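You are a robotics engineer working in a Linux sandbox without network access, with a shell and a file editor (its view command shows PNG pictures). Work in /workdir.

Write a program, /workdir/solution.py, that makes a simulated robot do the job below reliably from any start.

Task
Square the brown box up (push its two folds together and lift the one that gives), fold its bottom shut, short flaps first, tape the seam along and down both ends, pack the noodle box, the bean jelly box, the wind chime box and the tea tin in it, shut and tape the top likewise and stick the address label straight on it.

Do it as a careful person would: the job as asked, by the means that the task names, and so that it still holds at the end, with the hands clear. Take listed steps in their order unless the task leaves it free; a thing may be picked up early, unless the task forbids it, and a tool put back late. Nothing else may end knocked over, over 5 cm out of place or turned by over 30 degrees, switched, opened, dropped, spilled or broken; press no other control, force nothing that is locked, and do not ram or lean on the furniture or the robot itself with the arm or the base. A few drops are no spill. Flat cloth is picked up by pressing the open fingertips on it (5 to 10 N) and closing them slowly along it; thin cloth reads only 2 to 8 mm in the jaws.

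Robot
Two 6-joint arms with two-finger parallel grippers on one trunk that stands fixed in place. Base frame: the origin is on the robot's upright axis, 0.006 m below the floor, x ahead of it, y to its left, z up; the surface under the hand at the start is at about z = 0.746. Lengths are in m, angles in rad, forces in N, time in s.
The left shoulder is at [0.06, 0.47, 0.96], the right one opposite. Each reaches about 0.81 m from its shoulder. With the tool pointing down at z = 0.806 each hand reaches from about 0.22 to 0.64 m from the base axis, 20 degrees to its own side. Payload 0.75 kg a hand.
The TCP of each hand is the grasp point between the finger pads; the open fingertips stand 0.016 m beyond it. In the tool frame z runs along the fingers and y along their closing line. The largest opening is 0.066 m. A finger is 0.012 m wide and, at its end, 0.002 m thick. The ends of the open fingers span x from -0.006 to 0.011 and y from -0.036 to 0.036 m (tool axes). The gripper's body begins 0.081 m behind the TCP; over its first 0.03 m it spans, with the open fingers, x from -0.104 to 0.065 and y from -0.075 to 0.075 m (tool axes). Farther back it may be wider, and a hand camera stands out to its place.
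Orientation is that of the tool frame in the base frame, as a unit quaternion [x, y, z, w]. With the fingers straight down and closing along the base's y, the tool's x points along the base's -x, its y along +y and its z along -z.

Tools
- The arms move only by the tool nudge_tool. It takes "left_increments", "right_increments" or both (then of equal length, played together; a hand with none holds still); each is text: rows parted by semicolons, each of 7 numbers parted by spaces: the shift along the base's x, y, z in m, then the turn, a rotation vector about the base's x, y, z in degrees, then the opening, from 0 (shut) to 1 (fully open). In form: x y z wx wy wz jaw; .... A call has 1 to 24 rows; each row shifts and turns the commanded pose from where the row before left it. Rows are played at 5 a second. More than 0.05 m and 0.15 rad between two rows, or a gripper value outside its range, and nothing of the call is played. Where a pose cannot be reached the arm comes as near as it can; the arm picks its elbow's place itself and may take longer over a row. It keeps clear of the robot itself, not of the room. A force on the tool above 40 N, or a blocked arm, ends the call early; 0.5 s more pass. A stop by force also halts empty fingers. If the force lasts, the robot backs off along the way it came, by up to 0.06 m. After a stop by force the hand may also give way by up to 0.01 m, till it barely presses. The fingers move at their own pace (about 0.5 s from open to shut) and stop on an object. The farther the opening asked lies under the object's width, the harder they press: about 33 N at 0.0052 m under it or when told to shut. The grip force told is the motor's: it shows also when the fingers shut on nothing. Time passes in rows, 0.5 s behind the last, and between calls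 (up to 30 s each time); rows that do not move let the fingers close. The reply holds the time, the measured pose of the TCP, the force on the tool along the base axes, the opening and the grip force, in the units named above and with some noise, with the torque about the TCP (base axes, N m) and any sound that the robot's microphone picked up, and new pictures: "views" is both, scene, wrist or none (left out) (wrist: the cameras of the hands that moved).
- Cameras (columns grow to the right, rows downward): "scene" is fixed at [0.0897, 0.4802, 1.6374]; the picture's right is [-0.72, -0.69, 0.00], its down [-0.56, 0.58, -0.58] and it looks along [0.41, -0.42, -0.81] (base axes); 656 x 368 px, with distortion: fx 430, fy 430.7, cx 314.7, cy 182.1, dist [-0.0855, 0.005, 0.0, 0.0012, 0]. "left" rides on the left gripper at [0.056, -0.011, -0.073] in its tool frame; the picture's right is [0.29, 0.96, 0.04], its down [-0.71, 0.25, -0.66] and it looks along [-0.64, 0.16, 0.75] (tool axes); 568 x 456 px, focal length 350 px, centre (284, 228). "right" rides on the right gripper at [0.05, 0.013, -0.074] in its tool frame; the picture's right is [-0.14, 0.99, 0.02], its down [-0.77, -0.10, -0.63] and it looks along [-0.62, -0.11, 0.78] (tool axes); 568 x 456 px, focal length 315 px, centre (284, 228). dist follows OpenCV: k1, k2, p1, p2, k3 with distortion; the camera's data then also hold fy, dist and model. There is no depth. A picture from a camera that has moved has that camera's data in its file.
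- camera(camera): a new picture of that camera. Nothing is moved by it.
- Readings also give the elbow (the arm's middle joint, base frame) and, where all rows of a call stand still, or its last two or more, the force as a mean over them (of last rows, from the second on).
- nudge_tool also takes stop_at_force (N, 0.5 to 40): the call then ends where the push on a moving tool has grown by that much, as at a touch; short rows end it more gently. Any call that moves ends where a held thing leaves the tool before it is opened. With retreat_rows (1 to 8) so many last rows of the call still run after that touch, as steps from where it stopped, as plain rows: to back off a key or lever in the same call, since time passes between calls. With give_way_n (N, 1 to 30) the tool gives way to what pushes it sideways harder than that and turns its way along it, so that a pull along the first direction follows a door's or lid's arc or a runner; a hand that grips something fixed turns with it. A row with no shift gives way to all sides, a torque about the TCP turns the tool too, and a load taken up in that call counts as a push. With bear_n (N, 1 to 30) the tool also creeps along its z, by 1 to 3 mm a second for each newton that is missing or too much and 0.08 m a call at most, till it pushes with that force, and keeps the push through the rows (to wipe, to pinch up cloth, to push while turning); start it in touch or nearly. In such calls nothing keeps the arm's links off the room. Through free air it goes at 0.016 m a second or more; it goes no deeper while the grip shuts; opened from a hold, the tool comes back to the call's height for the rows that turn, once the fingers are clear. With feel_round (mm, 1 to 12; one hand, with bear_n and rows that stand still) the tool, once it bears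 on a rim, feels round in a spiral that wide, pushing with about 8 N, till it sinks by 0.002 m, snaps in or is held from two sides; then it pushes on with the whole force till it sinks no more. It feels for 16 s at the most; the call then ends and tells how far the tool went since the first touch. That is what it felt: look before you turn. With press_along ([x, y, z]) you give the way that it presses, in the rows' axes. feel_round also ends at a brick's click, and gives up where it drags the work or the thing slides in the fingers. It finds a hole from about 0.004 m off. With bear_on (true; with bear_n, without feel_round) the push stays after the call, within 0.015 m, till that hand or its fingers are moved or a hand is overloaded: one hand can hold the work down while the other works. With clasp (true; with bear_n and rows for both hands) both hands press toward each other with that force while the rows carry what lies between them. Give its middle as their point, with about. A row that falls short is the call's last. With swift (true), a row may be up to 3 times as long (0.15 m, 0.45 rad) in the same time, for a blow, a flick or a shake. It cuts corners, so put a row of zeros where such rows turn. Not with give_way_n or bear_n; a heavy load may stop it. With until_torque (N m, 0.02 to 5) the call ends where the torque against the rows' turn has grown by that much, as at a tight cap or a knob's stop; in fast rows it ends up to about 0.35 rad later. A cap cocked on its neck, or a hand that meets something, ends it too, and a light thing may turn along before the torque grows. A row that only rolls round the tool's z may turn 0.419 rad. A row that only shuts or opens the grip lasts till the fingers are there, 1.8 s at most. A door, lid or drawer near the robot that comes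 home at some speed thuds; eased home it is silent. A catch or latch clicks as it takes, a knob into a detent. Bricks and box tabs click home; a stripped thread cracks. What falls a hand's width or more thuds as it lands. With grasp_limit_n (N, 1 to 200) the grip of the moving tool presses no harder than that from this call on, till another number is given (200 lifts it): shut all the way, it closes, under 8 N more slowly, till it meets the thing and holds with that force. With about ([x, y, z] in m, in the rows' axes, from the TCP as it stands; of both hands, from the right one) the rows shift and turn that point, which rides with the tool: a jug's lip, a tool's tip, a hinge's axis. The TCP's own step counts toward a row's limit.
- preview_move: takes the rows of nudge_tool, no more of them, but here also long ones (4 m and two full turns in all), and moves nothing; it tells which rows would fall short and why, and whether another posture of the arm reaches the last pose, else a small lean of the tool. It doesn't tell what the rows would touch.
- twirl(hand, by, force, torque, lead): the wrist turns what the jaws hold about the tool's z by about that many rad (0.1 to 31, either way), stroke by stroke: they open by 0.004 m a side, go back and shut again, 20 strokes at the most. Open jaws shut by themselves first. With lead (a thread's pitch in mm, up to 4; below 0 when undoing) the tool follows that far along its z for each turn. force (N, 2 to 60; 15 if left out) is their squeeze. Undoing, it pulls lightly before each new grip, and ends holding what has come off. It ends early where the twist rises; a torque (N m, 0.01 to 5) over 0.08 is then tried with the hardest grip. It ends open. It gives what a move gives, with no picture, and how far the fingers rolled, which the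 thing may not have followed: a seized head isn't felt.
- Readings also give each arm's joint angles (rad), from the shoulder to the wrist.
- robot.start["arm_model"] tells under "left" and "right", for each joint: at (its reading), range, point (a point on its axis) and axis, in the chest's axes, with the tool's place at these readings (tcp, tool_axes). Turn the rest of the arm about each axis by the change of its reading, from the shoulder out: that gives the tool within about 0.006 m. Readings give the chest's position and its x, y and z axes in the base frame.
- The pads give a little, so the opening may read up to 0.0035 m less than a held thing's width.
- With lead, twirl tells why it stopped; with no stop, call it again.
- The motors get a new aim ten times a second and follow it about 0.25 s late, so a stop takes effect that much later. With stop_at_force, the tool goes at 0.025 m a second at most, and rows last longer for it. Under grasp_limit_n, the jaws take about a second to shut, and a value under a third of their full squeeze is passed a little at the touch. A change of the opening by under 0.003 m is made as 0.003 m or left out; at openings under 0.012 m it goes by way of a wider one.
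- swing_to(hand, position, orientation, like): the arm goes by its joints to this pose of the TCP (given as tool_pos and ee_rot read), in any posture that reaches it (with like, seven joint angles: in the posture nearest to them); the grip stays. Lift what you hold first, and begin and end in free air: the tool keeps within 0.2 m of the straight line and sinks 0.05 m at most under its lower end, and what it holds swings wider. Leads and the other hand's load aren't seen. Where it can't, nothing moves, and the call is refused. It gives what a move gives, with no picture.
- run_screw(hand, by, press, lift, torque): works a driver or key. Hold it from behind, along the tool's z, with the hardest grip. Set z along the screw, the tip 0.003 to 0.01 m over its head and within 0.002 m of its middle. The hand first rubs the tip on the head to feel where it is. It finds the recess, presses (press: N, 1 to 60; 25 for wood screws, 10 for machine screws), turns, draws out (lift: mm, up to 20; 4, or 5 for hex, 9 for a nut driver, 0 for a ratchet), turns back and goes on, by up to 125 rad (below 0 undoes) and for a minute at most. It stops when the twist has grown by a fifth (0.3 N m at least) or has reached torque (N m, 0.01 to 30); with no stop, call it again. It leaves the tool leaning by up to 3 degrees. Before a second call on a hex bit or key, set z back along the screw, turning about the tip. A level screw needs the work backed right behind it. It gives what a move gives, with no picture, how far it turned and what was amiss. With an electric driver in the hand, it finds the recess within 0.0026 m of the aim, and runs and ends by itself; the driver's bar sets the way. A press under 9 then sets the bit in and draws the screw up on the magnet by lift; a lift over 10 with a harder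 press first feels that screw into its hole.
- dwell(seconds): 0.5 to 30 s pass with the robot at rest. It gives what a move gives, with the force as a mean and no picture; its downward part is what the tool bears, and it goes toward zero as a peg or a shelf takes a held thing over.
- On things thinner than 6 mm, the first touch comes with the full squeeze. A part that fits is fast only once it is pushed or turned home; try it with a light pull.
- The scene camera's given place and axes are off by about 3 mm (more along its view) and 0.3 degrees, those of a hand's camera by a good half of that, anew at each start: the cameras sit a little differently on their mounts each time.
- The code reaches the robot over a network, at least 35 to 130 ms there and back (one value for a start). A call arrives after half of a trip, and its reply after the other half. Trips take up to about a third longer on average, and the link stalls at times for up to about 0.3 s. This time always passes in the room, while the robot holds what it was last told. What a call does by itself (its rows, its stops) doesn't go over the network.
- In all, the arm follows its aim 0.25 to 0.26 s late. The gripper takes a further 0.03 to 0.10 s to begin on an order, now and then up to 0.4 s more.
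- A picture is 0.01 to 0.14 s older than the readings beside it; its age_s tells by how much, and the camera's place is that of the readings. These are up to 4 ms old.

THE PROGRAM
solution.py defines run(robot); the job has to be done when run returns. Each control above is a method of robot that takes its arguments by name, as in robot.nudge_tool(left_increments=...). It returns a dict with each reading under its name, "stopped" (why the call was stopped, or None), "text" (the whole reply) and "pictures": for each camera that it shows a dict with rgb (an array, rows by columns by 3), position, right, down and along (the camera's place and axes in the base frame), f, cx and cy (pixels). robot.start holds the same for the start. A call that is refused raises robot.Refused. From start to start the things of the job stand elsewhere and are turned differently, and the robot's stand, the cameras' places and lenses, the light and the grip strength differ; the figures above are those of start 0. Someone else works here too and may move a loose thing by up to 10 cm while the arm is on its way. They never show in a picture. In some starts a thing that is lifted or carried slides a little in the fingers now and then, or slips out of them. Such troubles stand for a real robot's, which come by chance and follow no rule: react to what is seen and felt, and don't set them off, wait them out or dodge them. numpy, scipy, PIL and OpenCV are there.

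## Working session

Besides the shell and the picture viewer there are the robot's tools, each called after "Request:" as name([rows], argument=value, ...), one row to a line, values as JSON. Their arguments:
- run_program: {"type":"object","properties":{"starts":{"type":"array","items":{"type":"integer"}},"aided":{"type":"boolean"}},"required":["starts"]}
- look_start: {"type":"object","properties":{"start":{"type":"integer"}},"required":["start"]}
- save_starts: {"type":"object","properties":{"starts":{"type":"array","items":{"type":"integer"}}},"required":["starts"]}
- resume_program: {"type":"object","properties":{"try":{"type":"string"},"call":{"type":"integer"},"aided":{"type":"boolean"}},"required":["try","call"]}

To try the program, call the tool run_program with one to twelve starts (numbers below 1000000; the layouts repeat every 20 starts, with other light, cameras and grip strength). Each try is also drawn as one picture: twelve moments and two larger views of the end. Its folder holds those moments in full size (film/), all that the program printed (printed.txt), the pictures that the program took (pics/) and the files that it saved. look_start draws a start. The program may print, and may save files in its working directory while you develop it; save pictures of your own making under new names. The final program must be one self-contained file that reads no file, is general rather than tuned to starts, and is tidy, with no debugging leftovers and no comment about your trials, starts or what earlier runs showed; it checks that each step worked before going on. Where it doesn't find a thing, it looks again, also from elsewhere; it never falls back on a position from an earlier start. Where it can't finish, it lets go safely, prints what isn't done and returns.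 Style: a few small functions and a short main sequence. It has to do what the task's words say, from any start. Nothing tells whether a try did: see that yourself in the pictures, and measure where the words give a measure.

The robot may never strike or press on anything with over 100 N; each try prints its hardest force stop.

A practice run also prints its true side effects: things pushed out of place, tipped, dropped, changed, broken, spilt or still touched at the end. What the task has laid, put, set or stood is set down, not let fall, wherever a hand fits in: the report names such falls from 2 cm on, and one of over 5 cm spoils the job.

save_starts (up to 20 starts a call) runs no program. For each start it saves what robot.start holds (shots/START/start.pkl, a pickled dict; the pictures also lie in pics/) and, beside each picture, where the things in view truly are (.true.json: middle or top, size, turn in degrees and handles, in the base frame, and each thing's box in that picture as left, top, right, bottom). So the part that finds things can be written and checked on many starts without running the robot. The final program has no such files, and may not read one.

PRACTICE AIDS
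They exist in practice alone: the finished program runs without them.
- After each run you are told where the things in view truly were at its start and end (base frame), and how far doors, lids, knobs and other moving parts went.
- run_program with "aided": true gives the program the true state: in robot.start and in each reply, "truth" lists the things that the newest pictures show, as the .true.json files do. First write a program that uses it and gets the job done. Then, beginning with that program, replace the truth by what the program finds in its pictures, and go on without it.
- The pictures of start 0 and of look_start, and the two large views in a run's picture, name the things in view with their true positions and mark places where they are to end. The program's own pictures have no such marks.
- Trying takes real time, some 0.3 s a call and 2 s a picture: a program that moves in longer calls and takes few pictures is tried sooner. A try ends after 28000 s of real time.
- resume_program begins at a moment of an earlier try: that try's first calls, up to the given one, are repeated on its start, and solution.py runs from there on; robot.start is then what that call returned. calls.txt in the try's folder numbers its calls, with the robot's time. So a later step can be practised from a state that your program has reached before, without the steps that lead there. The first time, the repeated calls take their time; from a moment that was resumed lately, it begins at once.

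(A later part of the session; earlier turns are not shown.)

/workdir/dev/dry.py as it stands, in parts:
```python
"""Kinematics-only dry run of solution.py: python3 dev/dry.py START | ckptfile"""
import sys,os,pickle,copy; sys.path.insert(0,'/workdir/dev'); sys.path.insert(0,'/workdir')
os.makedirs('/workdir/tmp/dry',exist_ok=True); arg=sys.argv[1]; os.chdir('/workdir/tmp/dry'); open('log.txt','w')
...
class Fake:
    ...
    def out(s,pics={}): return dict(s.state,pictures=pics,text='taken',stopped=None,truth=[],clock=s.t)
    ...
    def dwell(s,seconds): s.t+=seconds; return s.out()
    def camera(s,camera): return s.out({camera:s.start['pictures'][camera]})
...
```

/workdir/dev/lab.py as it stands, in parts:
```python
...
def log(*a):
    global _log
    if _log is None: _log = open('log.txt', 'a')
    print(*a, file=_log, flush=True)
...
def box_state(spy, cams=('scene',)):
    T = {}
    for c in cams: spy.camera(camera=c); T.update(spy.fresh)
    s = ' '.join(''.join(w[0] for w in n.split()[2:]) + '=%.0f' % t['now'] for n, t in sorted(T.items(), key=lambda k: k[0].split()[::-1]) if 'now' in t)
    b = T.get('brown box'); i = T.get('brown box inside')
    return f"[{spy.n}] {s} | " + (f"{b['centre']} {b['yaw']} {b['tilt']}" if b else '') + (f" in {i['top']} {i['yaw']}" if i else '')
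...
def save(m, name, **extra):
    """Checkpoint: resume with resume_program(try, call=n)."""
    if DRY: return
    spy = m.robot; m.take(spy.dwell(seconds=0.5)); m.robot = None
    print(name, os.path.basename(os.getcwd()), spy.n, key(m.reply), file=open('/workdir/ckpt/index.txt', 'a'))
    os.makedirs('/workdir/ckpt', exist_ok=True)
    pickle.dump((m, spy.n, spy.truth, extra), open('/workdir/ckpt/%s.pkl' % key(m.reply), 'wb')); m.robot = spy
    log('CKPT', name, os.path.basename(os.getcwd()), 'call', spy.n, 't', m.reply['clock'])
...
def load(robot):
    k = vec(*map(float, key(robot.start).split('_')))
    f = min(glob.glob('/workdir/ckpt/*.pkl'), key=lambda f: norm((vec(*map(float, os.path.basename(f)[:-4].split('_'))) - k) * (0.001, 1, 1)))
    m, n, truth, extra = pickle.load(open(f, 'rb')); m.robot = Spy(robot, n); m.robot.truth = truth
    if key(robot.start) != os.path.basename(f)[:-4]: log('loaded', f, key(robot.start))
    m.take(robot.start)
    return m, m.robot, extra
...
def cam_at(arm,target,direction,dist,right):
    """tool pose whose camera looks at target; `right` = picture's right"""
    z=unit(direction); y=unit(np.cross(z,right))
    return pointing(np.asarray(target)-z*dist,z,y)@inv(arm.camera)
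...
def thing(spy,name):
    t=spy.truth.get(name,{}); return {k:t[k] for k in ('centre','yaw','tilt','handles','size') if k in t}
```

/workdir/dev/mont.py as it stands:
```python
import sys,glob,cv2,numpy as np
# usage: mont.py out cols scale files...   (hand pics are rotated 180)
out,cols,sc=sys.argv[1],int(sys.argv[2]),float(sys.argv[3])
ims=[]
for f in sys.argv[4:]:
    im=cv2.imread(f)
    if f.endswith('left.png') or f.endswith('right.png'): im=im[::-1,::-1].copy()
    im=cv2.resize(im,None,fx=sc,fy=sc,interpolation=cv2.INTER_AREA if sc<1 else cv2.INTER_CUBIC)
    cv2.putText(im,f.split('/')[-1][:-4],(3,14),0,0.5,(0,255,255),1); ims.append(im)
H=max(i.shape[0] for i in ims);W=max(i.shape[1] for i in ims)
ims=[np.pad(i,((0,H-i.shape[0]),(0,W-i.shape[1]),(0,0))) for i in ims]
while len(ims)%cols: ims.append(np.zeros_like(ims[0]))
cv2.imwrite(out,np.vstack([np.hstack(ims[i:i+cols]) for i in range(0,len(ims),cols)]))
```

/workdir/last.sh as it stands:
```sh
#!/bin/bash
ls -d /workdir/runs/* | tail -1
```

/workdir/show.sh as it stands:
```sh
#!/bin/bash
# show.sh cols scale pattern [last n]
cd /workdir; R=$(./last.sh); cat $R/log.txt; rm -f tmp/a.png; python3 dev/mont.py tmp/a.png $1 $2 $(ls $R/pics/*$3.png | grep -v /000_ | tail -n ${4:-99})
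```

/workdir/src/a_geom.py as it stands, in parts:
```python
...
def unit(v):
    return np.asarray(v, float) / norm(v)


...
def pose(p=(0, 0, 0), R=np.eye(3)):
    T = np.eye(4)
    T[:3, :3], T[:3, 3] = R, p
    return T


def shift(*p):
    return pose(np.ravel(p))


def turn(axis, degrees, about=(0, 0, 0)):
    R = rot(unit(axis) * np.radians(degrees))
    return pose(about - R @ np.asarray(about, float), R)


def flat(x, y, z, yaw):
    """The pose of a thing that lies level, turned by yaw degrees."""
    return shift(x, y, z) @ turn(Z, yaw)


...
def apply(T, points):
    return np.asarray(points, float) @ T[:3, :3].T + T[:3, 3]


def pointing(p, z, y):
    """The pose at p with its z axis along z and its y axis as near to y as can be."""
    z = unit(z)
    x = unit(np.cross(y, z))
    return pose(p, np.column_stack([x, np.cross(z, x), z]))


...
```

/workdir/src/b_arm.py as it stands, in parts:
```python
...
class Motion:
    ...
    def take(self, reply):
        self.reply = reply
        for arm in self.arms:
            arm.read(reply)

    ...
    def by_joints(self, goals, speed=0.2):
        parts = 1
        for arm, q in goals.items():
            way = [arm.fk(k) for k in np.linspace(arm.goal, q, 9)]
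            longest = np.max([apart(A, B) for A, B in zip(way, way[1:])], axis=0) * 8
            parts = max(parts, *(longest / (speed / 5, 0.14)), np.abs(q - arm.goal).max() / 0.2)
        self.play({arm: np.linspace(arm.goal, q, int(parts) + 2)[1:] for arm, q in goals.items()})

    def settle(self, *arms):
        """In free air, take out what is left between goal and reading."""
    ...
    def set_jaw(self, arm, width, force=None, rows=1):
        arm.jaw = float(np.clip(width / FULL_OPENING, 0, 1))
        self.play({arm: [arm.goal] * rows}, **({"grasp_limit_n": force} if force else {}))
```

```bash
cd /workdir
cat >> dev/lab.py <<'EOF'
ROLLER0=vec(.1415,-.0505,.029)
def true_gun_in_hand(spy,R):
    """tool pose in the gun frame"""
    spy.camera(camera='right'); t=spy.truth['red tape gun']; c,h=apply(inv(R.at),[t['centre'],t['handles'][0]])
    x=unit((c-h)*(1,0,1)); T=pose((c[0],0.017,c[2]),np.column_stack([x,Y,np.cross(x,Y)]))@shift(0,0,-.029)
    return inv(T)
def true_flat(spy,name,cam='scene'):
    spy.camera(camera=cam); t=spy.truth[name]; return flat(*t['centre'][:2],t['foot_top_z'][0],t['yaw'])
EOF
cat > solution.py <<'EOF'
import sys; sys.path.insert(0,'/workdir/dev')
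from lab import *
@guard
def run(robot):
    m,spy,e=load(robot); L,R=m.arms; G=e['G']
    g=true_gun_in_hand(spy,R); log(g)
    R.trim*=0
    m.by_joints({R:R.ik(shift(0,0,.1)@G@g,R.goal)},0.12); g=true_gun_in_hand(spy,R); log(g)
    m.go(R,shift(0,0,.03)@G@g,shift(0,0,.002)@G@g,speed=.06); m.set_jaw(R,.05); m.go(R,shift(0,0,.08)@R.aim)
    G=true_flat(spy,'red tape gun'); log(thing(spy,'red tape gun'))
    GRIP=e['GRIP']=pointing((-0.05,-0.017,0.024),-Z,Y); H=G@GRIP
    m.go(R,shift(0,0,.06)@H); m.settle(R); m.go(R,H,speed=.05);m.set_jaw(R,0,200,3)
    m.go(R,shift(0,0,.25)@H,speed=.1)
    m.by_joints({R:R.ik(pointing((0.42,-0.12,1.05),Y,X),R.goal)})
    ROLLER=ROLLER0
    def gun(x,z,phi): return pointing((x,-0.10,0.7455+0.012+z),-Y,X)@turn(Z,-phi)@shift(-ROLLER)@GRIP
    def rep(s):
        spy.camera(camera='left'); t=thing(spy,'red tape gun')
        if t: log(s,spy.n,'in G:',(apply(GRIP@inv(R.at),[t['centre'],t['handles'][0]]).ravel()*1000).round(),'roller',apply(R.at@inv(GRIP),ROLLER),R.force,thing(spy,'brown box').get('centre'),[n for n in spy.fresh if 'tape' in n])
    m.by_joints({L:L.ik(cam_at(L,(0.44,-0.1,0.80),(0.15,-1,-0.35),0.25,X),L.goal)})
    m.go(R,gun(.5,.02,-20)); m.settle(R); rep('above')
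    save(m,'gun2',**e)
    m.go(R,gun(.5,-.012,-20),speed=.03); rep('press')
    m.go(R,gun(.45,-.012,-20),speed=.04); rep('5')
    m.go(R,gun(.40,-.012,-20),speed=.04); rep('10')
    save(m,'taped',**e)
    m.go(R,gun(.37,.03,-20),speed=.04); rep('lift')
    m.go(R,gun(.37,.04,20),speed=.04); rep('20')
    m.go(R,gun(.37,.05,50),speed=.04); rep('50')
    m.go(R,gun(.34,.05,55),speed=.04); rep('pull')
    m.go(R,gun(.30,.05,55),speed=.04); rep('pull')
EOF
python3 dev/dry.py gun
```

```text
  File "/workdir/src/b_arm.py", line 155, in move
    self.play(self.plan(ways, speed))
              ~~~~~~~~~^^^^^^^^^^^^^
  File "/workdir/src/b_arm.py", line 150, in plan
    raise Trouble(f"the {arm.name} wrist would flip")
lab.Trouble: the right wrist would flip

 t=4
```

Request:
resume_program(try="015_start7", call=70, aided=true)

```text
start 7: the program ran to its end; ended at 86 s after 2 calls; force stops 0; side effects: gift gun is still touched; picture: runs/018_start7/film.png
truly, at the start (base frame, m): brown box middle [0.408, 0.0, 0.734], turned -92.0 degrees; noodle box middle [0.359, 0.19, 0.747], turned -71.0 degrees; brown box inside top [0.363, 0.002, 0.815], turned -92.0 degrees; bean jelly box middle [0.491, 0.348, 0.746], turned 104.0 degrees; wind chime box middle [0.297, 0.438, 0.758], turned -158.0 degrees; tea tin middle [0.269, -0.338, 0.766], turned -99.0 degrees; address label middle [0.567, 0.223, 0.807], turned -92.0 degrees; brown box back wall middle [0.401, -0.16, 0.743], turned to 178.0 degrees (shut 90.0, open 0.0); brown box back top flap middle [0.493, -0.164, 0.743], turned to 0.0 degrees (shut 90.0, open 0.0); brown box back bottom flap middle [0.31, -0.156, 0.743], turned to 0.0 degrees (shut 90.0, open 0.0); brown box left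 wall middle [0.409, 0.035, 0.74], turned to 2.0 degrees (shut 90.0, open 0.0); brown box front top flap middle [0.499, -0.004, 0.734], turned to 0.0 degrees (shut 90.0, open 0.0); brown box front bottom flap middle [0.317, 0.003, 0.734], turned to 0.0 degrees (shut 90.0, open 0.0); brown box left top flap middle [0.497, 0.031, 0.74], turned to 0.0 degrees (shut 90.0, open 0.0); brown box left bottom flap middle [0.322, 0.038, 0.74], turned to 0.0 degrees (shut 90.0, open 0.0); red tape gun middle [0.432, -0.417, 0.761], turned -4.0 degrees
truly, at the end (base frame, m): brown box middle [0.412, -0.001, 0.734], turned -90.0 degrees; noodle box middle [0.359, 0.19, 0.747], turned -71.0 degrees; brown box inside top [0.368, 0.0, 0.815], turned -90.0 degrees; bean jelly box middle [0.491, 0.348, 0.746], turned 104.0 degrees; wind chime box middle [0.297, 0.438, 0.758], turned -158.0 degrees; tea tin middle [0.246, -0.393, 0.766], turned -111.0 degrees; address label middle [0.567, 0.223, 0.807], turned -92.0 degrees; red tape gun middle [0.309, -0.364, 0.83], turned 137.0 degrees; brown box back bottom flap middle [0.32, -0.16, 0.743], turned to 0.5 degrees (shut 90.0, open 0.0); brown box back wall middle [0.411, -0.161, 0.743], turned to 178.0 degrees (shut 90.0, open 0.0); recycling crate middle [0.546, -0.647, 0.766], turned -92.0 degrees; brown box back top flap middle [0.503, -0.161, 0.743], turned to 0.0 degrees (shut 90.0, open 0.0); magazine bundle middle [0.509, 0.488, 0.75], turned -93.0 degrees; label feeder middle [0.593, 0.222, 0.769], turned -92.0 degrees
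truly, parts that move: brown box back wall turns from 90 (shut) to 0 (open) degrees: 178 at the start, 178 to 178 on the way, 178 at the end; brown box back top flap turns from 90 (shut) to 0 (open) degrees: 0 at the start, 0 to 0 on the way, 0 at the end; brown box back bottom flap turns from 90 (shut) to 0 (open) degrees: 0 at the start, 0 to 0.5 on the way, 0.5 at the end; brown box left wall turns from 90 (shut) to 0 (open) degrees: 2 at the start, 2 to 2 on the way, 2 at the end; brown box front top flap turns from 90 (shut) to 0 (open) degrees: 0 at the start, 0 to 0 on the way, 0 at the end; brown box front bottom flap turns from 90 (shut) to 0 (open) degrees: 0 at the start, 0 to 0 on the way, 0 at the end; brown box left top flap turns from 90 (shut) to 0 (open) degrees: 0 at the start, 0 to 0 on the way, 0 at the end; brown box left bottom flap turns from 90 (shut) to 0 (open) degrees: 0 at the start, 0 to 0 on the way, 0 at the end
```

```bash
cd /workdir && ./show.sh 3 0.8 left
```

```text
loaded /workdir/ckpt/80.5_1.7846_1.3472.pkl 80.5_1.7846_1.3457
[[-0.667  0.     0.745 -0.081]
 [ 0.     1.     0.    -0.017]
 [-0.745  0.    -0.667  0.037]
 [ 0.     0.     0.     1.   ]]
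  # 72 nudge_tool ['stops so far: 1', 'stopped in row 21 (right hand): the arm was blocked; the commanded pose is now the measured one']
    ~~~~~~~~~~~^^^^^^^^^^^^^^^^^^^^^^^^^^^^^^^^^^^^^^^^^
  File "/workdir/src/b_arm.py", line 166, in by_joints
    self.play({arm: np.linspace(arm.goal, q, int(parts) + 2)[1:] for arm, q in goals.items()})
    ~~~~~~~~~^^^^^^^^^^^^^^^^^^^^^^^^^^^^^^^^^^^^^^^^^^^^^^^^^^^^^^^^^^^^^^^^^^^^^^^^^^^^^^^^^
  File "/workdir/src/b_arm.py", line 138, in play
    raise Trouble(f"a move was cut short: {self.reply['stopped']}")
lab.Trouble: a move was cut short: stopped in row 21 (right hand): the arm was blocked; the commanded pose is now the measured one
ls: cannot access '/workdir/runs/018_start7/pics/*left.png': No such file or directory
Traceback (most recent call last):
  File "/workdir/dev/mont.py", line 10, in <module>
    H=max(i.shape[0] for i in ims);W=max(i.shape[1] for i in ims)
ValueError: max() iterable argument is empty
```

View /workdir/tmp/a.png

```text
The path /workdir/tmp/a.png does not exist. Please provide a valid path.
```

```bash
cd /workdir && cat > solution.py <<'EOF'
import sys; sys.path.insert(0,'/workdir/dev')
from lab import *
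@guard
def run(robot):
    m,spy,e=load(robot); L,R=m.arms; G=shift(.1,0,0)@e['G']
    g=pointing((-.081,-.017,.037),(.745,0,-.667),Y)
    R.trim*=0
    m.by_joints({R:R.ik(shift(0,0,.25)@G@g,vec(0,0,2,0,1,0))},0.12); g=g if DRY else true_gun_in_hand(spy,R); log(g)
    m.by_joints({R:R.ik(shift(0,0,.03)@G@g,R.goal)},0.1)
    m.by_joints({R:R.ik(shift(0,0,.002)@G@g,R.goal)},0.05)
    m.set_jaw(R,.05); m.by_joints({R:R.ik(shift(0,0,.12)@G@e['GRIP'],R.goal)})
    if not DRY: G=true_flat(spy,'red tape gun'); log(thing(spy,'red tape gun'))
    GRIP=e['GRIP']=pointing((-0.05,-0.017,0.024),-Z,Y); H=G@GRIP
    m.go(R,shift(0,0,.06)@H); m.settle(R); m.go(R,H,speed=.05);m.set_jaw(R,0,200,3)
    m.go(R,shift(-.1,0,.27)@H,speed=.1)
    m.by_joints({R:R.ik(pointing((0.42,-0.12,1.05),Y,X),R.goal)})
    ROLLER=ROLLER0
    def gun(x,z,phi): return pointing((x,-0.10,0.7455+0.012+z),-Y,X)@turn(Z,-phi)@shift(-ROLLER)@GRIP
    def rep(s):
        spy.camera(camera='left'); t=thing(spy,'red tape gun')
        if t: log(s,spy.n,'in G:',(apply(GRIP@inv(R.at),[t['centre'],t['handles'][0]]).ravel()*1000).round(),'roller',apply(R.at@inv(GRIP),ROLLER),R.force,thing(spy,'brown box').get('centre'),[n for n in spy.fresh if 'tape' in n])
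    m.by_joints({L:L.ik(cam_at(L,(0.44,-0.1,0.80),(0.15,-1,-0.35),0.25,X),L.goal)})
    m.go(R,gun(.5,.02,-20)); m.settle(R); rep('above')
    save(m,'gun2',**e)
    m.go(R,gun(.5,-.012,-20),speed=.03); rep('press')
    m.go(R,gun(.45,-.012,-20),speed=.04); rep('5')
    m.go(R,gun(.40,-.012,-20),speed=.04); rep('10')
    save(m,'taped',**e)
    m.go(R,gun(.37,.03,-20),speed=.04); rep('lift')
    m.go(R,gun(.37,.04,20),speed=.04); rep('20')
    m.go(R,gun(.37,.05,50),speed=.04); rep('50')
    m.go(R,gun(.34,.05,55),speed=.04); rep('pull')
    m.go(R,gun(.30,.05,55),speed=.04); rep('pull')
EOF
python3 dev/dry.py gun
```

```text
dry ok t=53
```

Request:
resume_program(try="015_start7", call=70, aided=true)

```text
start 7: the program ran to its end; ended at 85 s after 2 calls; force stops 0; side effects: gift gun is still touched; picture: runs/019_start7/film.png
truly, at the start (base frame, m): brown box middle [0.408, 0.0, 0.734], turned -92.0 degrees; noodle box middle [0.359, 0.19, 0.747], turned -71.0 degrees; brown box inside top [0.363, 0.002, 0.815], turned -92.0 degrees; bean jelly box middle [0.491, 0.348, 0.746], turned 104.0 degrees; wind chime box middle [0.297, 0.438, 0.758], turned -158.0 degrees; tea tin middle [0.269, -0.338, 0.766], turned -99.0 degrees; address label middle [0.567, 0.223, 0.807], turned -92.0 degrees; brown box back wall middle [0.401, -0.16, 0.743], turned to 178.0 degrees (shut 90.0, open 0.0); brown box back top flap middle [0.493, -0.164, 0.743], turned to 0.0 degrees (shut 90.0, open 0.0); brown box back bottom flap middle [0.31, -0.156, 0.743], turned to 0.0 degrees (shut 90.0, open 0.0); brown box left wall middle [0.409, 0.035, 0.74], turned to 2.0 degrees (shut 90.0, open 0.0); brown box front top flap middle [0.499, -0.004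, 0.734], turned to 0.0 degrees (shut 90.0, open 0.0); brown box front bottom flap middle [0.317, 0.003, 0.734], turned to 0.0 degrees (shut 90.0, open 0.0); brown box left top flap middle [0.497, 0.031, 0.74], turned to 0.0 degrees (shut 90.0, open 0.0); brown box left bottom flap middle [0.322, 0.038, 0.74], turned to 0.0 degrees (shut 90.0, open 0.0); red tape gun middle [0.432, -0.417, 0.761], turned -4.0 degrees
truly, at the end (base frame, m): brown box middle [0.408, 0.0, 0.734], turned -93.0 degrees; noodle box middle [0.359, 0.19, 0.747], turned -71.0 degrees; brown box inside top [0.364, 0.002, 0.815], turned -93.0 degrees; bean jelly box middle [0.491, 0.348, 0.746], turned 104.0 degrees; wind chime box middle [0.297, 0.438, 0.758], turned -158.0 degrees; tea tin middle [0.269, -0.338, 0.766], turned -99.0 degrees; address label middle [0.567, 0.223, 0.807], turned -92.0 degrees; red tape gun middle [0.507, -0.417, 0.943], turned -5.0 degrees; recycling crate middle [0.546, -0.647, 0.766], turned -92.0 degrees; magazine bundle middle [0.509, 0.488, 0.75], turned -93.0 degrees; brown box back top flap middle [0.493, -0.164, 0.743], turned to 0.4 degrees (shut 90.0, open 0.0); brown box back wall middle [0.401, -0.16, 0.743], turned to 178.0 degrees (shut 90.0, open 0.0); brown box back bottom flap middle [0.31, -0.156, 0.743], turned to 0.0 degrees (shut 90.0, open 0.0); label feeder middle [0.593, 0.222, 0.769], turned -92.0 degrees
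truly, parts that move: brown box back wall turns from 90 (shut) to 0 (open) degrees: 178 at the start, 178 to 178 on the way, 178 at the end; brown box back top flap turns from 90 (shut) to 0 (open) degrees: 0 at the start, 0 to 0.4 on the way, 0.4 at the end; brown box back bottom flap turns from 90 (shut) to 0 (open) degrees: 0 at the start, 0 to 0 on the way, 0 at the end; brown box left wall turns from 90 (shut) to 0 (open) degrees: 2 at the start, 2 to 2 on the way, 2 at the end; brown box front top flap turns from 90 (shut) to 0 (open) degrees: 0 at the start, 0 to 0 on the way, 0 at the end; brown box front bottom flap turns from 90 (shut) to 0 (open) degrees: 0 at the start, 0 to 0 on the way, 0 at the end; brown box left top flap turns from 90 (shut) to 0 (open) degrees: 0 at the start, 0 to 0 on the way, 0 at the end; brown box left bottom flap turns from 90 (shut) to 0 (open) degrees: 0 at the start, 0 to 0 on the way, 0 at the end
```

```bash
cd /workdir && ./show.sh 3 0.8 left
```

```text
loaded /workdir/ckpt/80.5_1.7846_1.3472.pkl 80.5_1.7846_1.3457
[[ 0.05   0.     0.999 -0.087]
 [ 0.     1.     0.    -0.017]
 [-0.999  0.     0.05   0.034]
 [ 0.     0.     0.     1.   ]]
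         ~^^^^^^^
  File "solution.py", line 9, in run
    m.by_joints({R:R.ik(shift(0,0,.03)@G@g,R.goal)},0.1)
                   ~~~~^^^^^^^^^^^^^^^^^^^^^^^^^^^
  File "/workdir/src/b_arm.py", line 75, in ik
    raise Trouble(f"the {self.name} hand cannot reach {T[:3, 3].round(3)}")
lab.Trouble: the right hand cannot reach [ 0.444 -0.428  0.796]
ls: cannot access '/workdir/runs/019_start7/pics/*left.png': No such file or directory
Traceback (most recent call last):
  File "/workdir/dev/mont.py", line 10, in <module>
    H=max(i.shape[0] for i in ims);W=max(i.shape[1] for i in ims)
ValueError: max() iterable argument is empty
```

View /workdir/tmp/a.png

```text
The path /workdir/tmp/a.png does not exist. Please provide a valid path.
```

```bash
cd /workdir && cat > solution.py <<'EOF'
import sys; sys.path.insert(0,'/workdir/dev')
from lab import *
@guard
def run(robot):
    m,spy,e=load(robot); L,R=m.arms; G=e['G']
    m.by_joints({L:L.ik(cam_at(L,(0.44,-0.1,0.80),(0.15,-1,-0.35),0.25,X),L.goal)})
    GRIP=e['GRIP']=pointing((-0.05,-0.017,0.024),-Z,Y); H=G@GRIP
    m.set_jaw(R,.05); m.go(R,shift(0,0,.06)@H); m.settle(R); m.go(R,H,speed=.05);m.set_jaw(R,0,200,3)
    m.go(R,shift(0,0,.25)@H,speed=.15)
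    ROLLER=ROLLER0
    def gun(x,z,phi): return pointing((x,-0.10,0.7455+0.012+z),-Y,X)@turn(Z,-phi)@shift(-ROLLER)@GRIP
    def rep(s):
        spy.camera(camera='left'); t=thing(spy,'red tape gun')
        if t: log(s,spy.n,m.reply['clock'],'in G:',(apply(GRIP@inv(R.at),[t['centre'],t['handles'][0]]).ravel()*1000).round(),'roller',apply(R.at@inv(GRIP),ROLLER),R.force,thing(spy,'brown box back wall').get('centre'),[n for n in spy.fresh if 'tape' in n])
    m.by_joints({R:R.ik(gun(.5,.05,-20),R.goal)}); rep('above')
    m.go(R,gun(.5,-.008,-20),speed=.05); rep('press')
    m.go(R,gun(.45,-.008,-20),speed=.04); rep('5')
    m.go(R,gun(.40,-.008,-20),speed=.04); rep('10')
    save(m,'taped',**e)
    m.go(R,gun(.37,.03,-20),speed=.04); rep('lift')
    m.go(R,gun(.37,.04,20),speed=.04); rep('20')
    m.go(R,gun(.37,.05,50),speed=.04); rep('50')
    m.go(R,gun(.34,.05,55),speed=.04); rep('pull')
    m.go(R,gun(.30,.05,55),speed=.04); rep('pull')
EOF
python3 dev/dry.py above
```

```text
dry ok t=35
```

Request:
resume_program(try="014_start7", call=49, aided=true)

```text
start 7: the program ran to its end; ended at 90 s after 25 calls; force stops 0; side effects: gift gun is still touched; picture: runs/020_start7/film.png
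truly, at the start (base frame, m): brown box middle [0.408, 0.0, 0.734], turned -92.0 degrees; noodle box middle [0.359, 0.19, 0.747], turned -71.0 degrees; brown box inside top [0.363, 0.002, 0.815], turned -92.0 degrees; bean jelly box middle [0.491, 0.348, 0.746], turned 104.0 degrees; wind chime box middle [0.297, 0.438, 0.758], turned -158.0 degrees; tea tin middle [0.269, -0.338, 0.766], turned -99.0 degrees; address label middle [0.567, 0.223, 0.807], turned -92.0 degrees; brown box back wall middle [0.401, -0.16, 0.743], turned to 178.0 degrees (shut 90.0, open 0.0); brown box back top flap middle [0.493, -0.164, 0.743], turned to 0.0 degrees (shut 90.0, open 0.0); brown box back bottom flap middle [0.31, -0.156, 0.743], turned to 0.0 degrees (shut 90.0, open 0.0); brown box left wall middle [0.409, 0.035, 0.74], turned to 2.0 degrees (shut 90.0, open 0.0); brown box front top flap middle [0.499, -0.004, 0.734], turned to 0.0 degrees (shut 90.0, open 0.0); brown box front bottom flap middle [0.317, 0.003, 0.734], turned to 0.0 degrees (shut 90.0, open 0.0); brown box left top flap middle [0.497, 0.031, 0.74], turned to 0.0 degrees (shut 90.0, open 0.0); brown box left bottom flap middle [0.322, 0.038, 0.74], turned to 0.0 degrees (shut 90.0, open 0.0); red tape gun middle [0.432, -0.417, 0.761], turned -4.0 degrees
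truly, at the end (base frame, m): noodle box middle [0.359, 0.19, 0.747], turned -71.0 degrees; brown box inside top [0.363, 0.002, 0.815], turned -92.0 degrees; bean jelly box middle [0.491, 0.348, 0.746], turned 104.0 degrees; wind chime box middle [0.297, 0.438, 0.758], turned -158.0 degrees; tea tin middle [0.269, -0.338, 0.766], turned -99.0 degrees; address label middle [0.567, 0.223, 0.807], turned -92.0 degrees; red tape gun middle [0.442, -0.067, 0.839], turned 141.0 degrees; brown box left wall middle [0.409, 0.035, 0.74], turned to 2.0 degrees (shut 90.0, open 0.0); brown box left top flap middle [0.497, 0.031, 0.74], turned to 0.0 degrees (shut 90.0, open 0.0); brown box left bottom flap middle [0.322, 0.038, 0.74], turned to 0.0 degrees (shut 90.0, open 0.0); brown box front top flap middle [0.499, -0.004, 0.734], turned to 0.0 degrees (shut 90.0, open 0.0); brown box front bottom flap middle [0.317, 0.003, 0.734], turned to 0.0 degrees (shut 90.0, open 0.0); brown box back top flap middle [0.493, -0.164, 0.743], turned to 0.0 degrees (shut 90.0, open 0.0); brown box back wall middle [0.401, -0.16, 0.743], turned to 178.0 degrees (shut 90.0, open 0.0); brown box back bottom flap middle [0.31, -0.156, 0.743], turned to 0.0 degrees (shut 90.0, open 0.0); label feeder middle [0.593, 0.222, 0.769], turned -92.0 degrees
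truly, parts that move: brown box back wall turns from 90 (shut) to 0 (open) degrees: 178 at the start, 178 to 178 on the way, 178 at the end; brown box back top flap turns from 90 (shut) to 0 (open) degrees: 0 at the start, 0 to 0 on the way, 0 at the end; brown box back bottom flap turns from 90 (shut) to 0 (open) degrees: 0 at the start, 0 to 0 on the way, 0 at the end; brown box left wall turns from 90 (shut) to 0 (open) degrees: 2 at the start, 2 to 2 on the way, 2 at the end; brown box front top flap turns from 90 (shut) to 0 (open) degrees: 0 at the start, 0 to 0 on the way, 0 at the end; brown box front bottom flap turns from 90 (shut) to 0 (open) degrees: 0 at the start, 0 to 0 on the way, 0 at the end; brown box left top flap turns from 90 (shut) to 0 (open) degrees: 0 at the start, 0 to 0 on the way, 0 at the end; brown box left bottom flap turns from 90 (shut) to 0 (open) degrees: 0 at the start, 0 to 0 on the way, 0 at the end
```

```bash
cd /workdir && ./show.sh 3 0.8 left
```

```text
loaded /workdir/ckpt/54.5_1.7845_0.7988.pkl 54.5_1.7845_0.7984
above 57 69.9 in G: [ -1.   1. -10. -74. -17.  48.] roller [ 0.494 -0.105  0.8  ] [-13.6  -6.2  -0.2] [0.401, -0.16, 0.743] ['red tape gun']
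press 59 71.9 in G: [ -0.  -0.  -9. -73. -18.  49.] roller [ 0.493 -0.103  0.745] [-9.3 -4.3  2. ] [0.401, -0.16, 0.743] ['red tape gun']
5 61 74.0 in G: [ -0.  -0.  -9. -74. -18.  49.] roller [ 0.444 -0.103  0.741] [ 12.1   5.9 -14.5] [0.401, -0.16, 0.743] ['red tape gun']
10 63 76.2 in G: [ -1.   1.  -9. -74. -17.  49.] roller [ 0.395 -0.104  0.741] [ 10.4   5.3 -15.1] [0.401, -0.16, 0.743] ['red tape gun']
CKPT taped 020_start7 call 64 t 77.5
lift 66 79.5 in G: [ -0.  -1.  -9. -73. -18.  49.] roller [ 0.368 -0.103  0.78 ] [ 11.6   5.1 -13.8] [0.401, -0.16, 0.743] ['red tape gun']
20 68 83.7 in G: [  1.  -1.  -6. -75. -17.  48.] roller [ 0.363 -0.101  0.797] [-14.6  -5.4   0.9] [0.401, -0.16, 0.743] ['red tape gun']
50 70 86.9 in G: [  2.   0.  -5. -77. -18.  47.] roller [ 0.37  -0.1    0.804] [-17.2  -4.6   1.8] [0.401, -0.16, 0.743] ['red tape gun']
pull 72 88.5 in G: [  3.  -0.  -4. -76. -18.  47.] roller [ 0.338 -0.101  0.799] [ 16.7   4.9 -15.2] [0.401, -0.16, 0.743] ['red tape gun']
pull 74 90.3 in G: [  2.  -1.  -5. -76. -17.  47.] roller [ 0.3   -0.101  0.801] [ 13.5   5.8 -16.2] [0.401, -0.16, 0.743] ['red tape gun']
```

View /workdir/tmp/a.png

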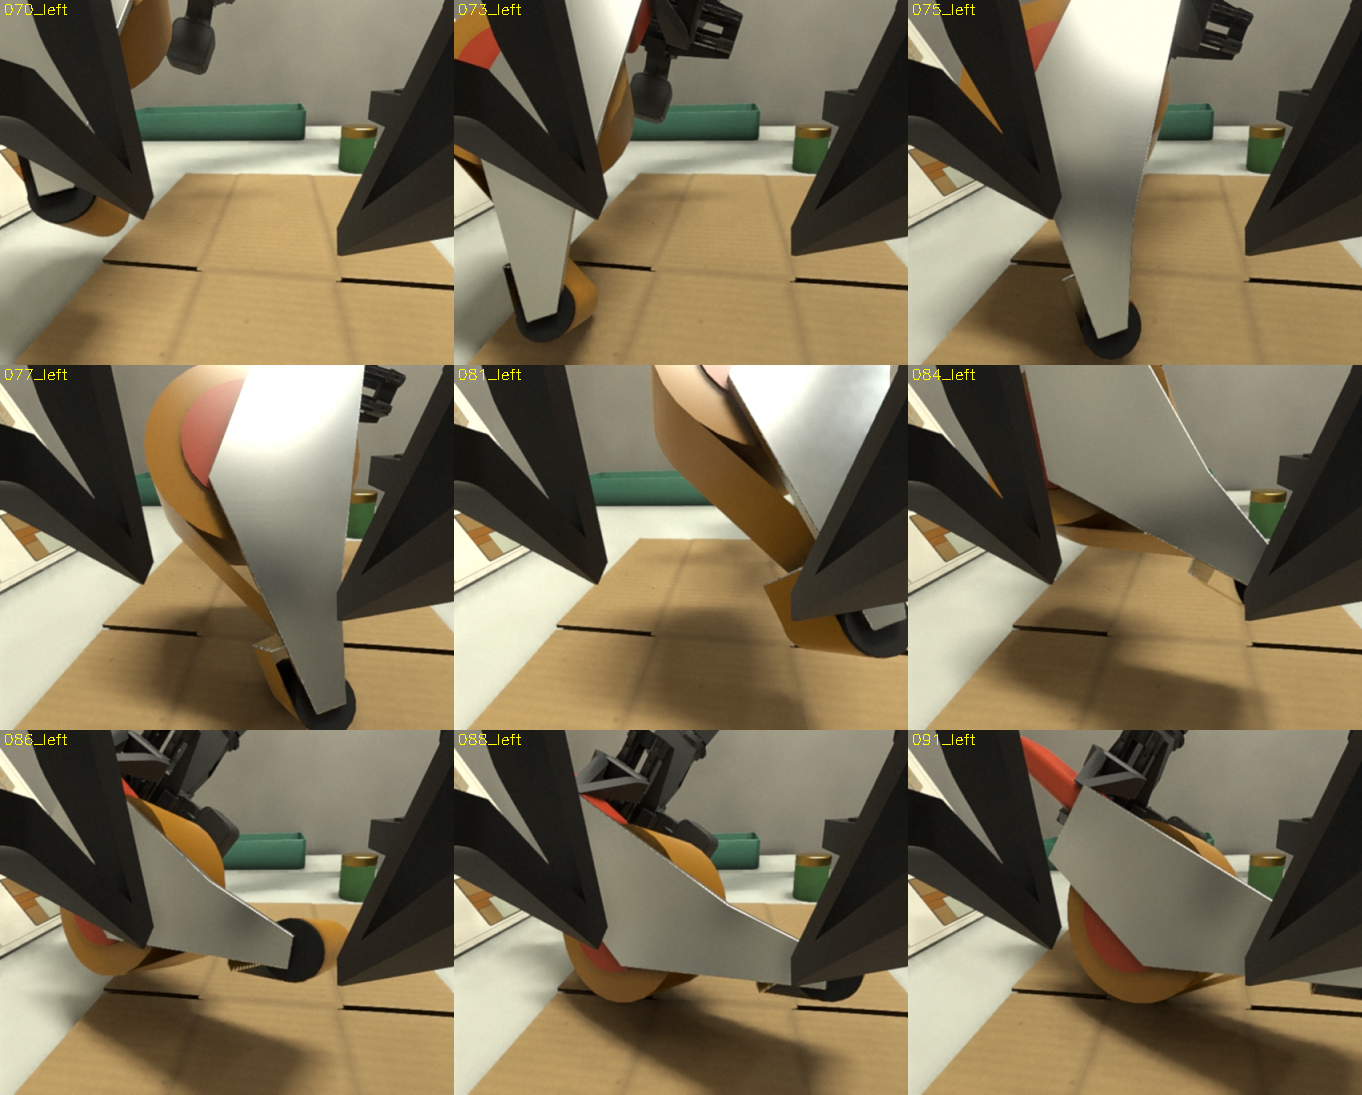

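```bash
cd /workdir && cat > solution.py <<'EOF'
import sys; sys.path.insert(0,'/workdir/dev')
from lab import *
@guard
def run(robot):
    m,spy,e=load(robot); L,R=m.arms; G=e['G']; GRIP=e['GRIP']; ROLLER=ROLLER0
    def inhand(s):
        g=pointing((-.07,-.017,.04),(.62,0,-.79),Y) if DRY else true_gun_in_hand(spy,R)
        th=np.degrees(np.arctan2(g[0,2],-g[2,2])); log(s,m.reply['clock'],'swing %.0f'%th,'tip',(g@TIP)[:3,3]*1000,R.width); return g,th
    m.go(R,shift(0,0,.15)@R.aim); g,th=inhand('up')
    NOSE=vec(.15,0,0)
    m.by_joints({R:R.ik(shift(0,0,.15)@G@turn(Y,th,NOSE)@g,R.goal)}); g,th=inhand('over')
    m.go(R,shift(0,0,.005)@G@turn(Y,th,NOSE)@g,speed=.08); inhand('nose')
    t=(g@TIP)[:3,3]
    m.go(R,*[shift(0,0,.003)@G@pointing(apply(turn(Y,a,NOSE),t),-Z,Y)@inv(TIP) for a in np.linspace(th,0,6)],speed=.05); inhand('flat')
    m.set_jaw(R,.05); m.go(R,shift(0,0,.06)@R.aim)
    if not DRY: G=true_flat(spy,'red tape gun'); log(thing(spy,'red tape gun'))
    H=G@GRIP
    m.go(R,shift(0,0,.06)@H); m.settle(R); m.go(R,H,speed=.05);m.set_jaw(R,0,200,3); inhand('grip')
    m.go(R,shift(0,0,.25)@H,speed=.1); inhand('lift')
    m.by_joints({R:R.ik(pointing((0.42,-0.12,1.05),Y,X),R.goal)}); inhand('turned')
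    def gun(x,z,phi): return pointing((x,-0.10,0.7455+0.012+z),-Y,X)@turn(Z,-phi)@shift(-ROLLER)@GRIP
    def rep(s):
        spy.camera(camera='left'); t=thing(spy,'red tape gun')
        if t: log(s,spy.n,m.reply['clock'],'in G:',(apply(GRIP@inv(R.at),[t['centre'],t['handles'][0]]).ravel()*1000).round(),'roller',apply(R.at@inv(GRIP),ROLLER),R.force,thing(spy,'brown box back wall').get('centre'),[n for n in spy.fresh if 'tape' in n])
    m.go(R,gun(.5,.05,-20)); rep('above')
    save(m,'gun2',**e)
    m.go(R,gun(.5,-.008,-20),speed=.05); rep('press')
    m.go(R,gun(.45,-.008,-20),speed=.04); rep('5')
    m.go(R,gun(.40,-.008,-20),speed=.04); rep('10')
    save(m,'taped',**e)
    m.go(R,gun(.37,.03,-20),speed=.04); rep('lift')
    m.go(R,gun(.37,.04,20),speed=.04); rep('20')
    m.go(R,gun(.37,.05,50),speed=.04); rep('50')
    m.go(R,gun(.34,.05,55),speed=.04); rep('pull')
    m.go(R,gun(.30,.05,55),speed=.04); rep('pull')
EOF
python3 dev/dry.py taped
```

```text
dry ok t=46
```

Request:
resume_program(try="020_start7", call=64, aided=true)

```text
start 7: the program ran to its end; ended at 132 s after 42 calls; force stops 0; side effects: gift gun is still touched; picture: runs/021_start7/film.png
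truly, at the start (base frame, m): brown box middle [0.408, 0.0, 0.734], turned -92.0 degrees; noodle box middle [0.359, 0.19, 0.747], turned -71.0 degrees; brown box inside top [0.363, 0.002, 0.815], turned -92.0 degrees; bean jelly box middle [0.491, 0.348, 0.746], turned 104.0 degrees; wind chime box middle [0.297, 0.438, 0.758], turned -158.0 degrees; tea tin middle [0.269, -0.338, 0.766], turned -99.0 degrees; address label middle [0.567, 0.223, 0.807], turned -92.0 degrees; brown box back wall middle [0.401, -0.16, 0.743], turned to 178.0 degrees (shut 90.0, open 0.0); brown box back top flap middle [0.493, -0.164, 0.743], turned to 0.0 degrees (shut 90.0, open 0.0); brown box back bottom flap middle [0.31, -0.156, 0.743], turned to 0.0 degrees (shut 90.0, open 0.0); brown box left wall middle [0.409, 0.035, 0.74], turned to 2.0 degrees (shut 90.0, open 0.0); brown box front top flap middle [0.499, -0.004, 0.734], turned to 0.0 degrees (shut 90.0, open 0.0); brown box front bottom flap middle [0.317, 0.003, 0.734], turned to 0.0 degrees (shut 90.0, open 0.0); brown box left top flap middle [0.497, 0.031, 0.74], turned to 0.0 degrees (shut 90.0, open 0.0); brown box left bottom flap middle [0.322, 0.038, 0.74], turned to 0.0 degrees (shut 90.0, open 0.0); red tape gun middle [0.432, -0.417, 0.761], turned -4.0 degrees
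truly, at the end (base frame, m): noodle box middle [0.359, 0.19, 0.747], turned -71.0 degrees; brown box inside top [0.363, 0.002, 0.815], turned -92.0 degrees; bean jelly box middle [0.491, 0.348, 0.746], turned 104.0 degrees; wind chime box middle [0.297, 0.438, 0.758], turned -158.0 degrees; tea tin middle [0.269, -0.338, 0.766], turned -99.0 degrees; address label middle [0.567, 0.223, 0.807], turned -92.0 degrees; red tape gun middle [0.44, -0.079, 0.836], turned 157.0 degrees; brown box left wall middle [0.409, 0.035, 0.74], turned to 2.0 degrees (shut 90.0, open 0.0); brown box left top flap middle [0.497, 0.031, 0.74], turned to 0.4 degrees (shut 90.0, open 0.0); brown box left bottom flap middle [0.322, 0.038, 0.74], turned to 0.0 degrees (shut 90.0, open 0.0); brown box front top flap middle [0.499, -0.004, 0.734], turned to -0.0 degrees (shut 90.0, open 0.0); brown box front bottom flap middle [0.317, 0.003, 0.734], turned to 0.0 degrees (shut 90.0, open 0.0); brown box back top flap middle [0.493, -0.164, 0.743], turned to 0.5 degrees (shut 90.0, open 0.0); brown box back wall middle [0.401, -0.16, 0.743], turned to 178.0 degrees (shut 90.0, open 0.0); brown box back bottom flap middle [0.31, -0.156, 0.743], turned to 0.0 degrees (shut 90.0, open 0.0); label feeder middle [0.593, 0.222, 0.769], turned -92.0 degrees
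truly, parts that move: brown box back wall turns from 90 (shut) to 0 (open) degrees: 178 at the start, 178 to 178 on the way, 178 at the end; brown box back top flap turns from 90 (shut) to 0 (open) degrees: 0 at the start, 0 to 0.5 on the way, 0.5 at the end; brown box back bottom flap turns from 90 (shut) to 0 (open) degrees: 0 at the start, 0 to 0 on the way, 0 at the end; brown box left wall turns from 90 (shut) to 0 (open) degrees: 2 at the start, 2 to 2 on the way, 2 at the end; brown box front top flap turns from 90 (shut) to 0 (open) degrees: 0 at the start, 0 to 0 on the way, -0 at the end; brown box front bottom flap turns from 90 (shut) to 0 (open) degrees: 0 at the start, 0 to 0 on the way, 0 at the end; brown box left top flap turns from 90 (shut) to 0 (open) degrees: 0 at the start, 0 to 0.4 on the way, 0.4 at the end; brown box left bottom flap turns from 90 (shut) to 0 (open) degrees: 0 at the start, 0 to 0 on the way, 0 at the end
```

```bash
cd /workdir && ./show.sh 3 0.8 left
```

```text
loaded /workdir/ckpt/77.5_1.3107_1.2039.pkl 77.5_1.3111_1.2034
up 79.5 swing 34 tip [-59.395 -17.     10.868] 0.0218
over 83.3 swing 57 tip [-56.872 -17.     15.627] 0.0218
nose 85.5 swing 57 tip [-57.52  -17.     16.318] 0.0218
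flat 92.1 swing 3 tip [-59.398 -17.     11.38 ] 0.0218
{'centre': [0.433, -0.422, 0.761], 'yaw': -3.0, 'tilt': 0, 'handles': [[0.339, -0.434, 0.761]], 'size': [0.307, 0.125, 0.058]}
grip 101.1 swing 0 tip [-52.229 -17.      9.28 ] 0.0218
lift 104.5 swing 39 tip [-49.372 -17.     13.002] 0.0215
turned 108.5 swing 39 tip [-51.263 -17.      9.884] 0.0215
above 88 110.0 in G: [ -1.  -4.  -9. -74. -14.  50.] roller [ 0.485 -0.099  0.808] [-16.7 -10.9   5.4] [0.401, -0.16, 0.743] ['red tape gun']
CKPT gun2 021_start7 call 89 t 111.3
press 91 113.2 in G: [  4.   0.  11. -85. -18.  40.] roller [ 0.499 -0.097  0.757] [-7.4 -4.6  6.2] [0.401, -0.16, 0.743] ['red tape gun']
5 93 115.4 in G: [  4.   1.  10. -84. -18.  40.] roller [ 0.457 -0.098  0.757] [12.4  5.5 -6.2] [0.401, -0.16, 0.743] ['red tape gun']
10 95 117.5 in G: [  4.  -0.  10. -84. -18.  40.] roller [ 0.405 -0.096  0.757] [ 9.9  5.2 -5.3] [0.401, -0.16, 0.743] ['red tape gun']
CKPT taped 021_start7 call 96 t 118.8
lift 98 120.9 in G: [  5.  -1.  10. -84. -19.  40.] roller [ 0.365 -0.1    0.781] [ 11.5   4.1 -13.6] [0.401, -0.16, 0.743] ['red tape gun']
20 100 125.0 in G: [  4.   0.  10. -84. -18.  41.] roller [ 0.366 -0.1    0.796] [-13.6  -4.5   1.5] [0.401, -0.16, 0.743] ['red tape gun']
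50 102 128.2 in G: [  3.  -0.  10. -85. -18.  41.] roller [ 0.368 -0.099  0.805] [-13.4  -5.    2.6] [0.401, -0.16, 0.743] ['red tape gun']
pull 104 129.9 in G: [  3.  -1.  10. -84. -19.  41.] roller [ 0.338 -0.101  0.799] [ 16.8   5.6 -16.3] [0.401, -0.16, 0.743] ['red tape gun']
pull 106 131.7 in G: [  5.   0.   9. -84. -18.  41.] roller [ 0.298 -0.1    0.8  ] [ 14.6   5.3 -14.8] [0.401, -0.16, 0.743] ['red tape gun']
```

```bash
cd /workdir
cat > solution.py <<'EOF'
import sys; sys.path.insert(0,'/workdir/dev')
from lab import *
@guard
def run(robot):
    m,spy,e=load(robot); L,R=m.arms; G=e['G']
    m.set_jaw(R,.045)
    for tx,tz,tilt in [(-.048,.016,0),(-.048,.020,0),(-.048,.026,0),(-.048,.012,0),(-.065,.018,0),(-.09,.018,0),(-.048,.018,25),(-.065,.018,25),(-.09,.018,25),(-.032,.018,25),(-.048,.034,0)]:
        g=pointing((tx,-.017,tz),(sin(tilt),0,-cos(tilt)),Y)@inv(TIP); H=G@g
        m.go(R,shift(0,0,.005)@H,speed=.08); m.go(R,H); m.settle(R); m.set_jaw(R,0,200,2); out=[]
        for dz in (0,.04,.04):
            m.go(R,shift(0,0,dz)@H,speed=.1)
            if dz: m.take(spy.dwell(seconds=1.5))
            if not DRY: g=true_gun_in_hand(spy,R)
            out.append((round(np.degrees(np.arctan2(g[0,2],-g[2,2]))-tilt),((g@TIP)[[0,2],3]*1000).round().tolist()))
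        log(tx,tz,tilt,out,R.width,m.reply['right_grasp_force'])
        m.go(R,H,speed=.05); m.set_jaw(R,.045)
        if not DRY: G=true_flat(spy,'red tape gun','right')
EOF
python3 dev/dry.py above
```

```text
  File "/workdir/src/b_arm.py", line 155, in move
    self.play(self.plan(ways, speed))
              ~~~~~~~~~^^^^^^^^^^^^^
  File "/workdir/src/b_arm.py", line 150, in plan
    raise Trouble(f"the {arm.name} wrist would flip")
lab.Trouble: the right wrist would flip

 t=74
```

Request:
resume_program(try="014_start7", call=49, aided=true)

```text
start 7: the program ran to its end; ended at 147 s after 91 calls; force stops 0; side effects: none; picture: runs/022_start7/film.png
truly, at the start (base frame, m): brown box middle [0.408, 0.0, 0.734], turned -92.0 degrees; noodle box middle [0.359, 0.19, 0.747], turned -71.0 degrees; brown box inside top [0.363, 0.002, 0.815], turned -92.0 degrees; bean jelly box middle [0.491, 0.348, 0.746], turned 104.0 degrees; wind chime box middle [0.297, 0.438, 0.758], turned -158.0 degrees; tea tin middle [0.269, -0.338, 0.766], turned -99.0 degrees; address label middle [0.567, 0.223, 0.807], turned -92.0 degrees; brown box back wall middle [0.401, -0.16, 0.743], turned to 178.0 degrees (shut 90.0, open 0.0); brown box back top flap middle [0.493, -0.164, 0.743], turned to 0.0 degrees (shut 90.0, open 0.0); brown box back bottom flap middle [0.31, -0.156, 0.743], turned to 0.0 degrees (shut 90.0, open 0.0); brown box left wall middle [0.409, 0.035, 0.74], turned to 2.0 degrees (shut 90.0, open 0.0); brown box front top flap middle [0.499, -0.004, 0.734], turned to 0.0 degrees (shut 90.0, open 0.0); brown box front bottom flap middle [0.317, 0.003, 0.734], turned to 0.0 degrees (shut 90.0, open 0.0); brown box left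 top flap middle [0.497, 0.031, 0.74], turned to 0.0 degrees (shut 90.0, open 0.0); brown box left bottom flap middle [0.322, 0.038, 0.74], turned to 0.0 degrees (shut 90.0, open 0.0); red tape gun middle [0.432, -0.417, 0.761], turned -4.0 degrees
truly, at the end (base frame, m): brown box middle [0.408, 0.0, 0.734], turned -92.0 degrees; noodle box middle [0.359, 0.19, 0.747], turned -71.0 degrees; brown box inside top [0.363, 0.002, 0.815], turned -92.0 degrees; bean jelly box middle [0.491, 0.348, 0.746], turned 104.0 degrees; wind chime box middle [0.297, 0.438, 0.758], turned -158.0 degrees; tea tin middle [0.269, -0.338, 0.766], turned -99.0 degrees; address label middle [0.567, 0.223, 0.807], turned -92.0 degrees; red tape gun middle [0.428, -0.428, 0.761], turned -5.0 degrees; brown box back bottom flap middle [0.31, -0.156, 0.743], turned to 0.0 degrees (shut 90.0, open 0.0); brown box back wall middle [0.401, -0.16, 0.743], turned to 178.0 degrees (shut 90.0, open 0.0); recycling crate middle [0.546, -0.647, 0.766], turned -92.0 degrees; brown box back top flap middle [0.493, -0.164, 0.743], turned to 0.0 degrees (shut 90.0, open 0.0); magazine bundle middle [0.509, 0.488, 0.75], turned -93.0 degrees; label feeder middle [0.593, 0.222, 0.769], turned -92.0 degrees; brown box front bottom flap middle [0.317, 0.003, 0.734], turned to 0.0 degrees (shut 90.0, open 0.0)
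truly, parts that move: brown box back wall turns from 90 (shut) to 0 (open) degrees: 178 at the start, 178 to 178 on the way, 178 at the end; brown box back top flap turns from 90 (shut) to 0 (open) degrees: 0 at the start, 0 to 0 on the way, 0 at the end; brown box back bottom flap turns from 90 (shut) to 0 (open) degrees: 0 at the start, 0 to 0 on the way, 0 at the end; brown box left wall turns from 90 (shut) to 0 (open) degrees: 2 at the start, 2 to 2 on the way, 2 at the end; brown box front top flap turns from 90 (shut) to 0 (open) degrees: 0 at the start, 0 to 0 on the way, 0 at the end; brown box front bottom flap turns from 90 (shut) to 0 (open) degrees: 0 at the start, 0 to 0 on the way, 0 at the end; brown box left top flap turns from 90 (shut) to 0 (open) degrees: 0 at the start, 0 to 0 on the way, 0 at the end; brown box left bottom flap turns from 90 (shut) to 0 (open) degrees: 0 at the start, 0 to 0 on the way, 0 at the end
```

```bash
cd /workdir && cat $(./last.sh)/log.txt
```

```text
loaded /workdir/ckpt/54.5_1.7845_0.7988.pkl 54.5_1.7845_0.7984
-0.048 0.016 0 [(0, [-48.0, 16.0]), (0, [-48.0, 17.0]), (0, [-48.0, 17.0])] 0.0218 34.0
-0.048 0.02 0 [(0, [-48.0, 21.0]), (1, [-48.0, 22.0]), (1, [-48.0, 22.0])] 0.0218 32.8
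-0.048 0.026 0 [(0, [-48.0, 25.0]), (1, [-47.0, 26.0]), (1, [-47.0, 26.0])] 0.0218 33.2
-0.048 0.012 0 [(0, [-48.0, 12.0]), (1, [-48.0, 13.0]), (1, [-48.0, 13.0])] 0.0218 33.2
-0.065 0.018 0 [(0, [-65.0, 18.0]), (9, [-64.0, 20.0]), (10, [-64.0, 19.0])] 0.0218 32.4
-0.09 0.018 0 [(1, [-87.0, 21.0]), (9, [-87.0, 21.0]), (8, [-87.0, 22.0])] 0.0218 32.9
    ~~~~~~~~~^^^^^^^^^^^^^^^^^^^
  File "/workdir/src/b_arm.py", line 155, in move
    self.play(self.plan(ways, speed))
              ~~~~~~~~~^^^^^^^^^^^^^
  File "/workdir/src/b_arm.py", line 150, in plan
    raise Trouble(f"the {arm.name} wrist would flip")
lab.Trouble: the right wrist would flip
```

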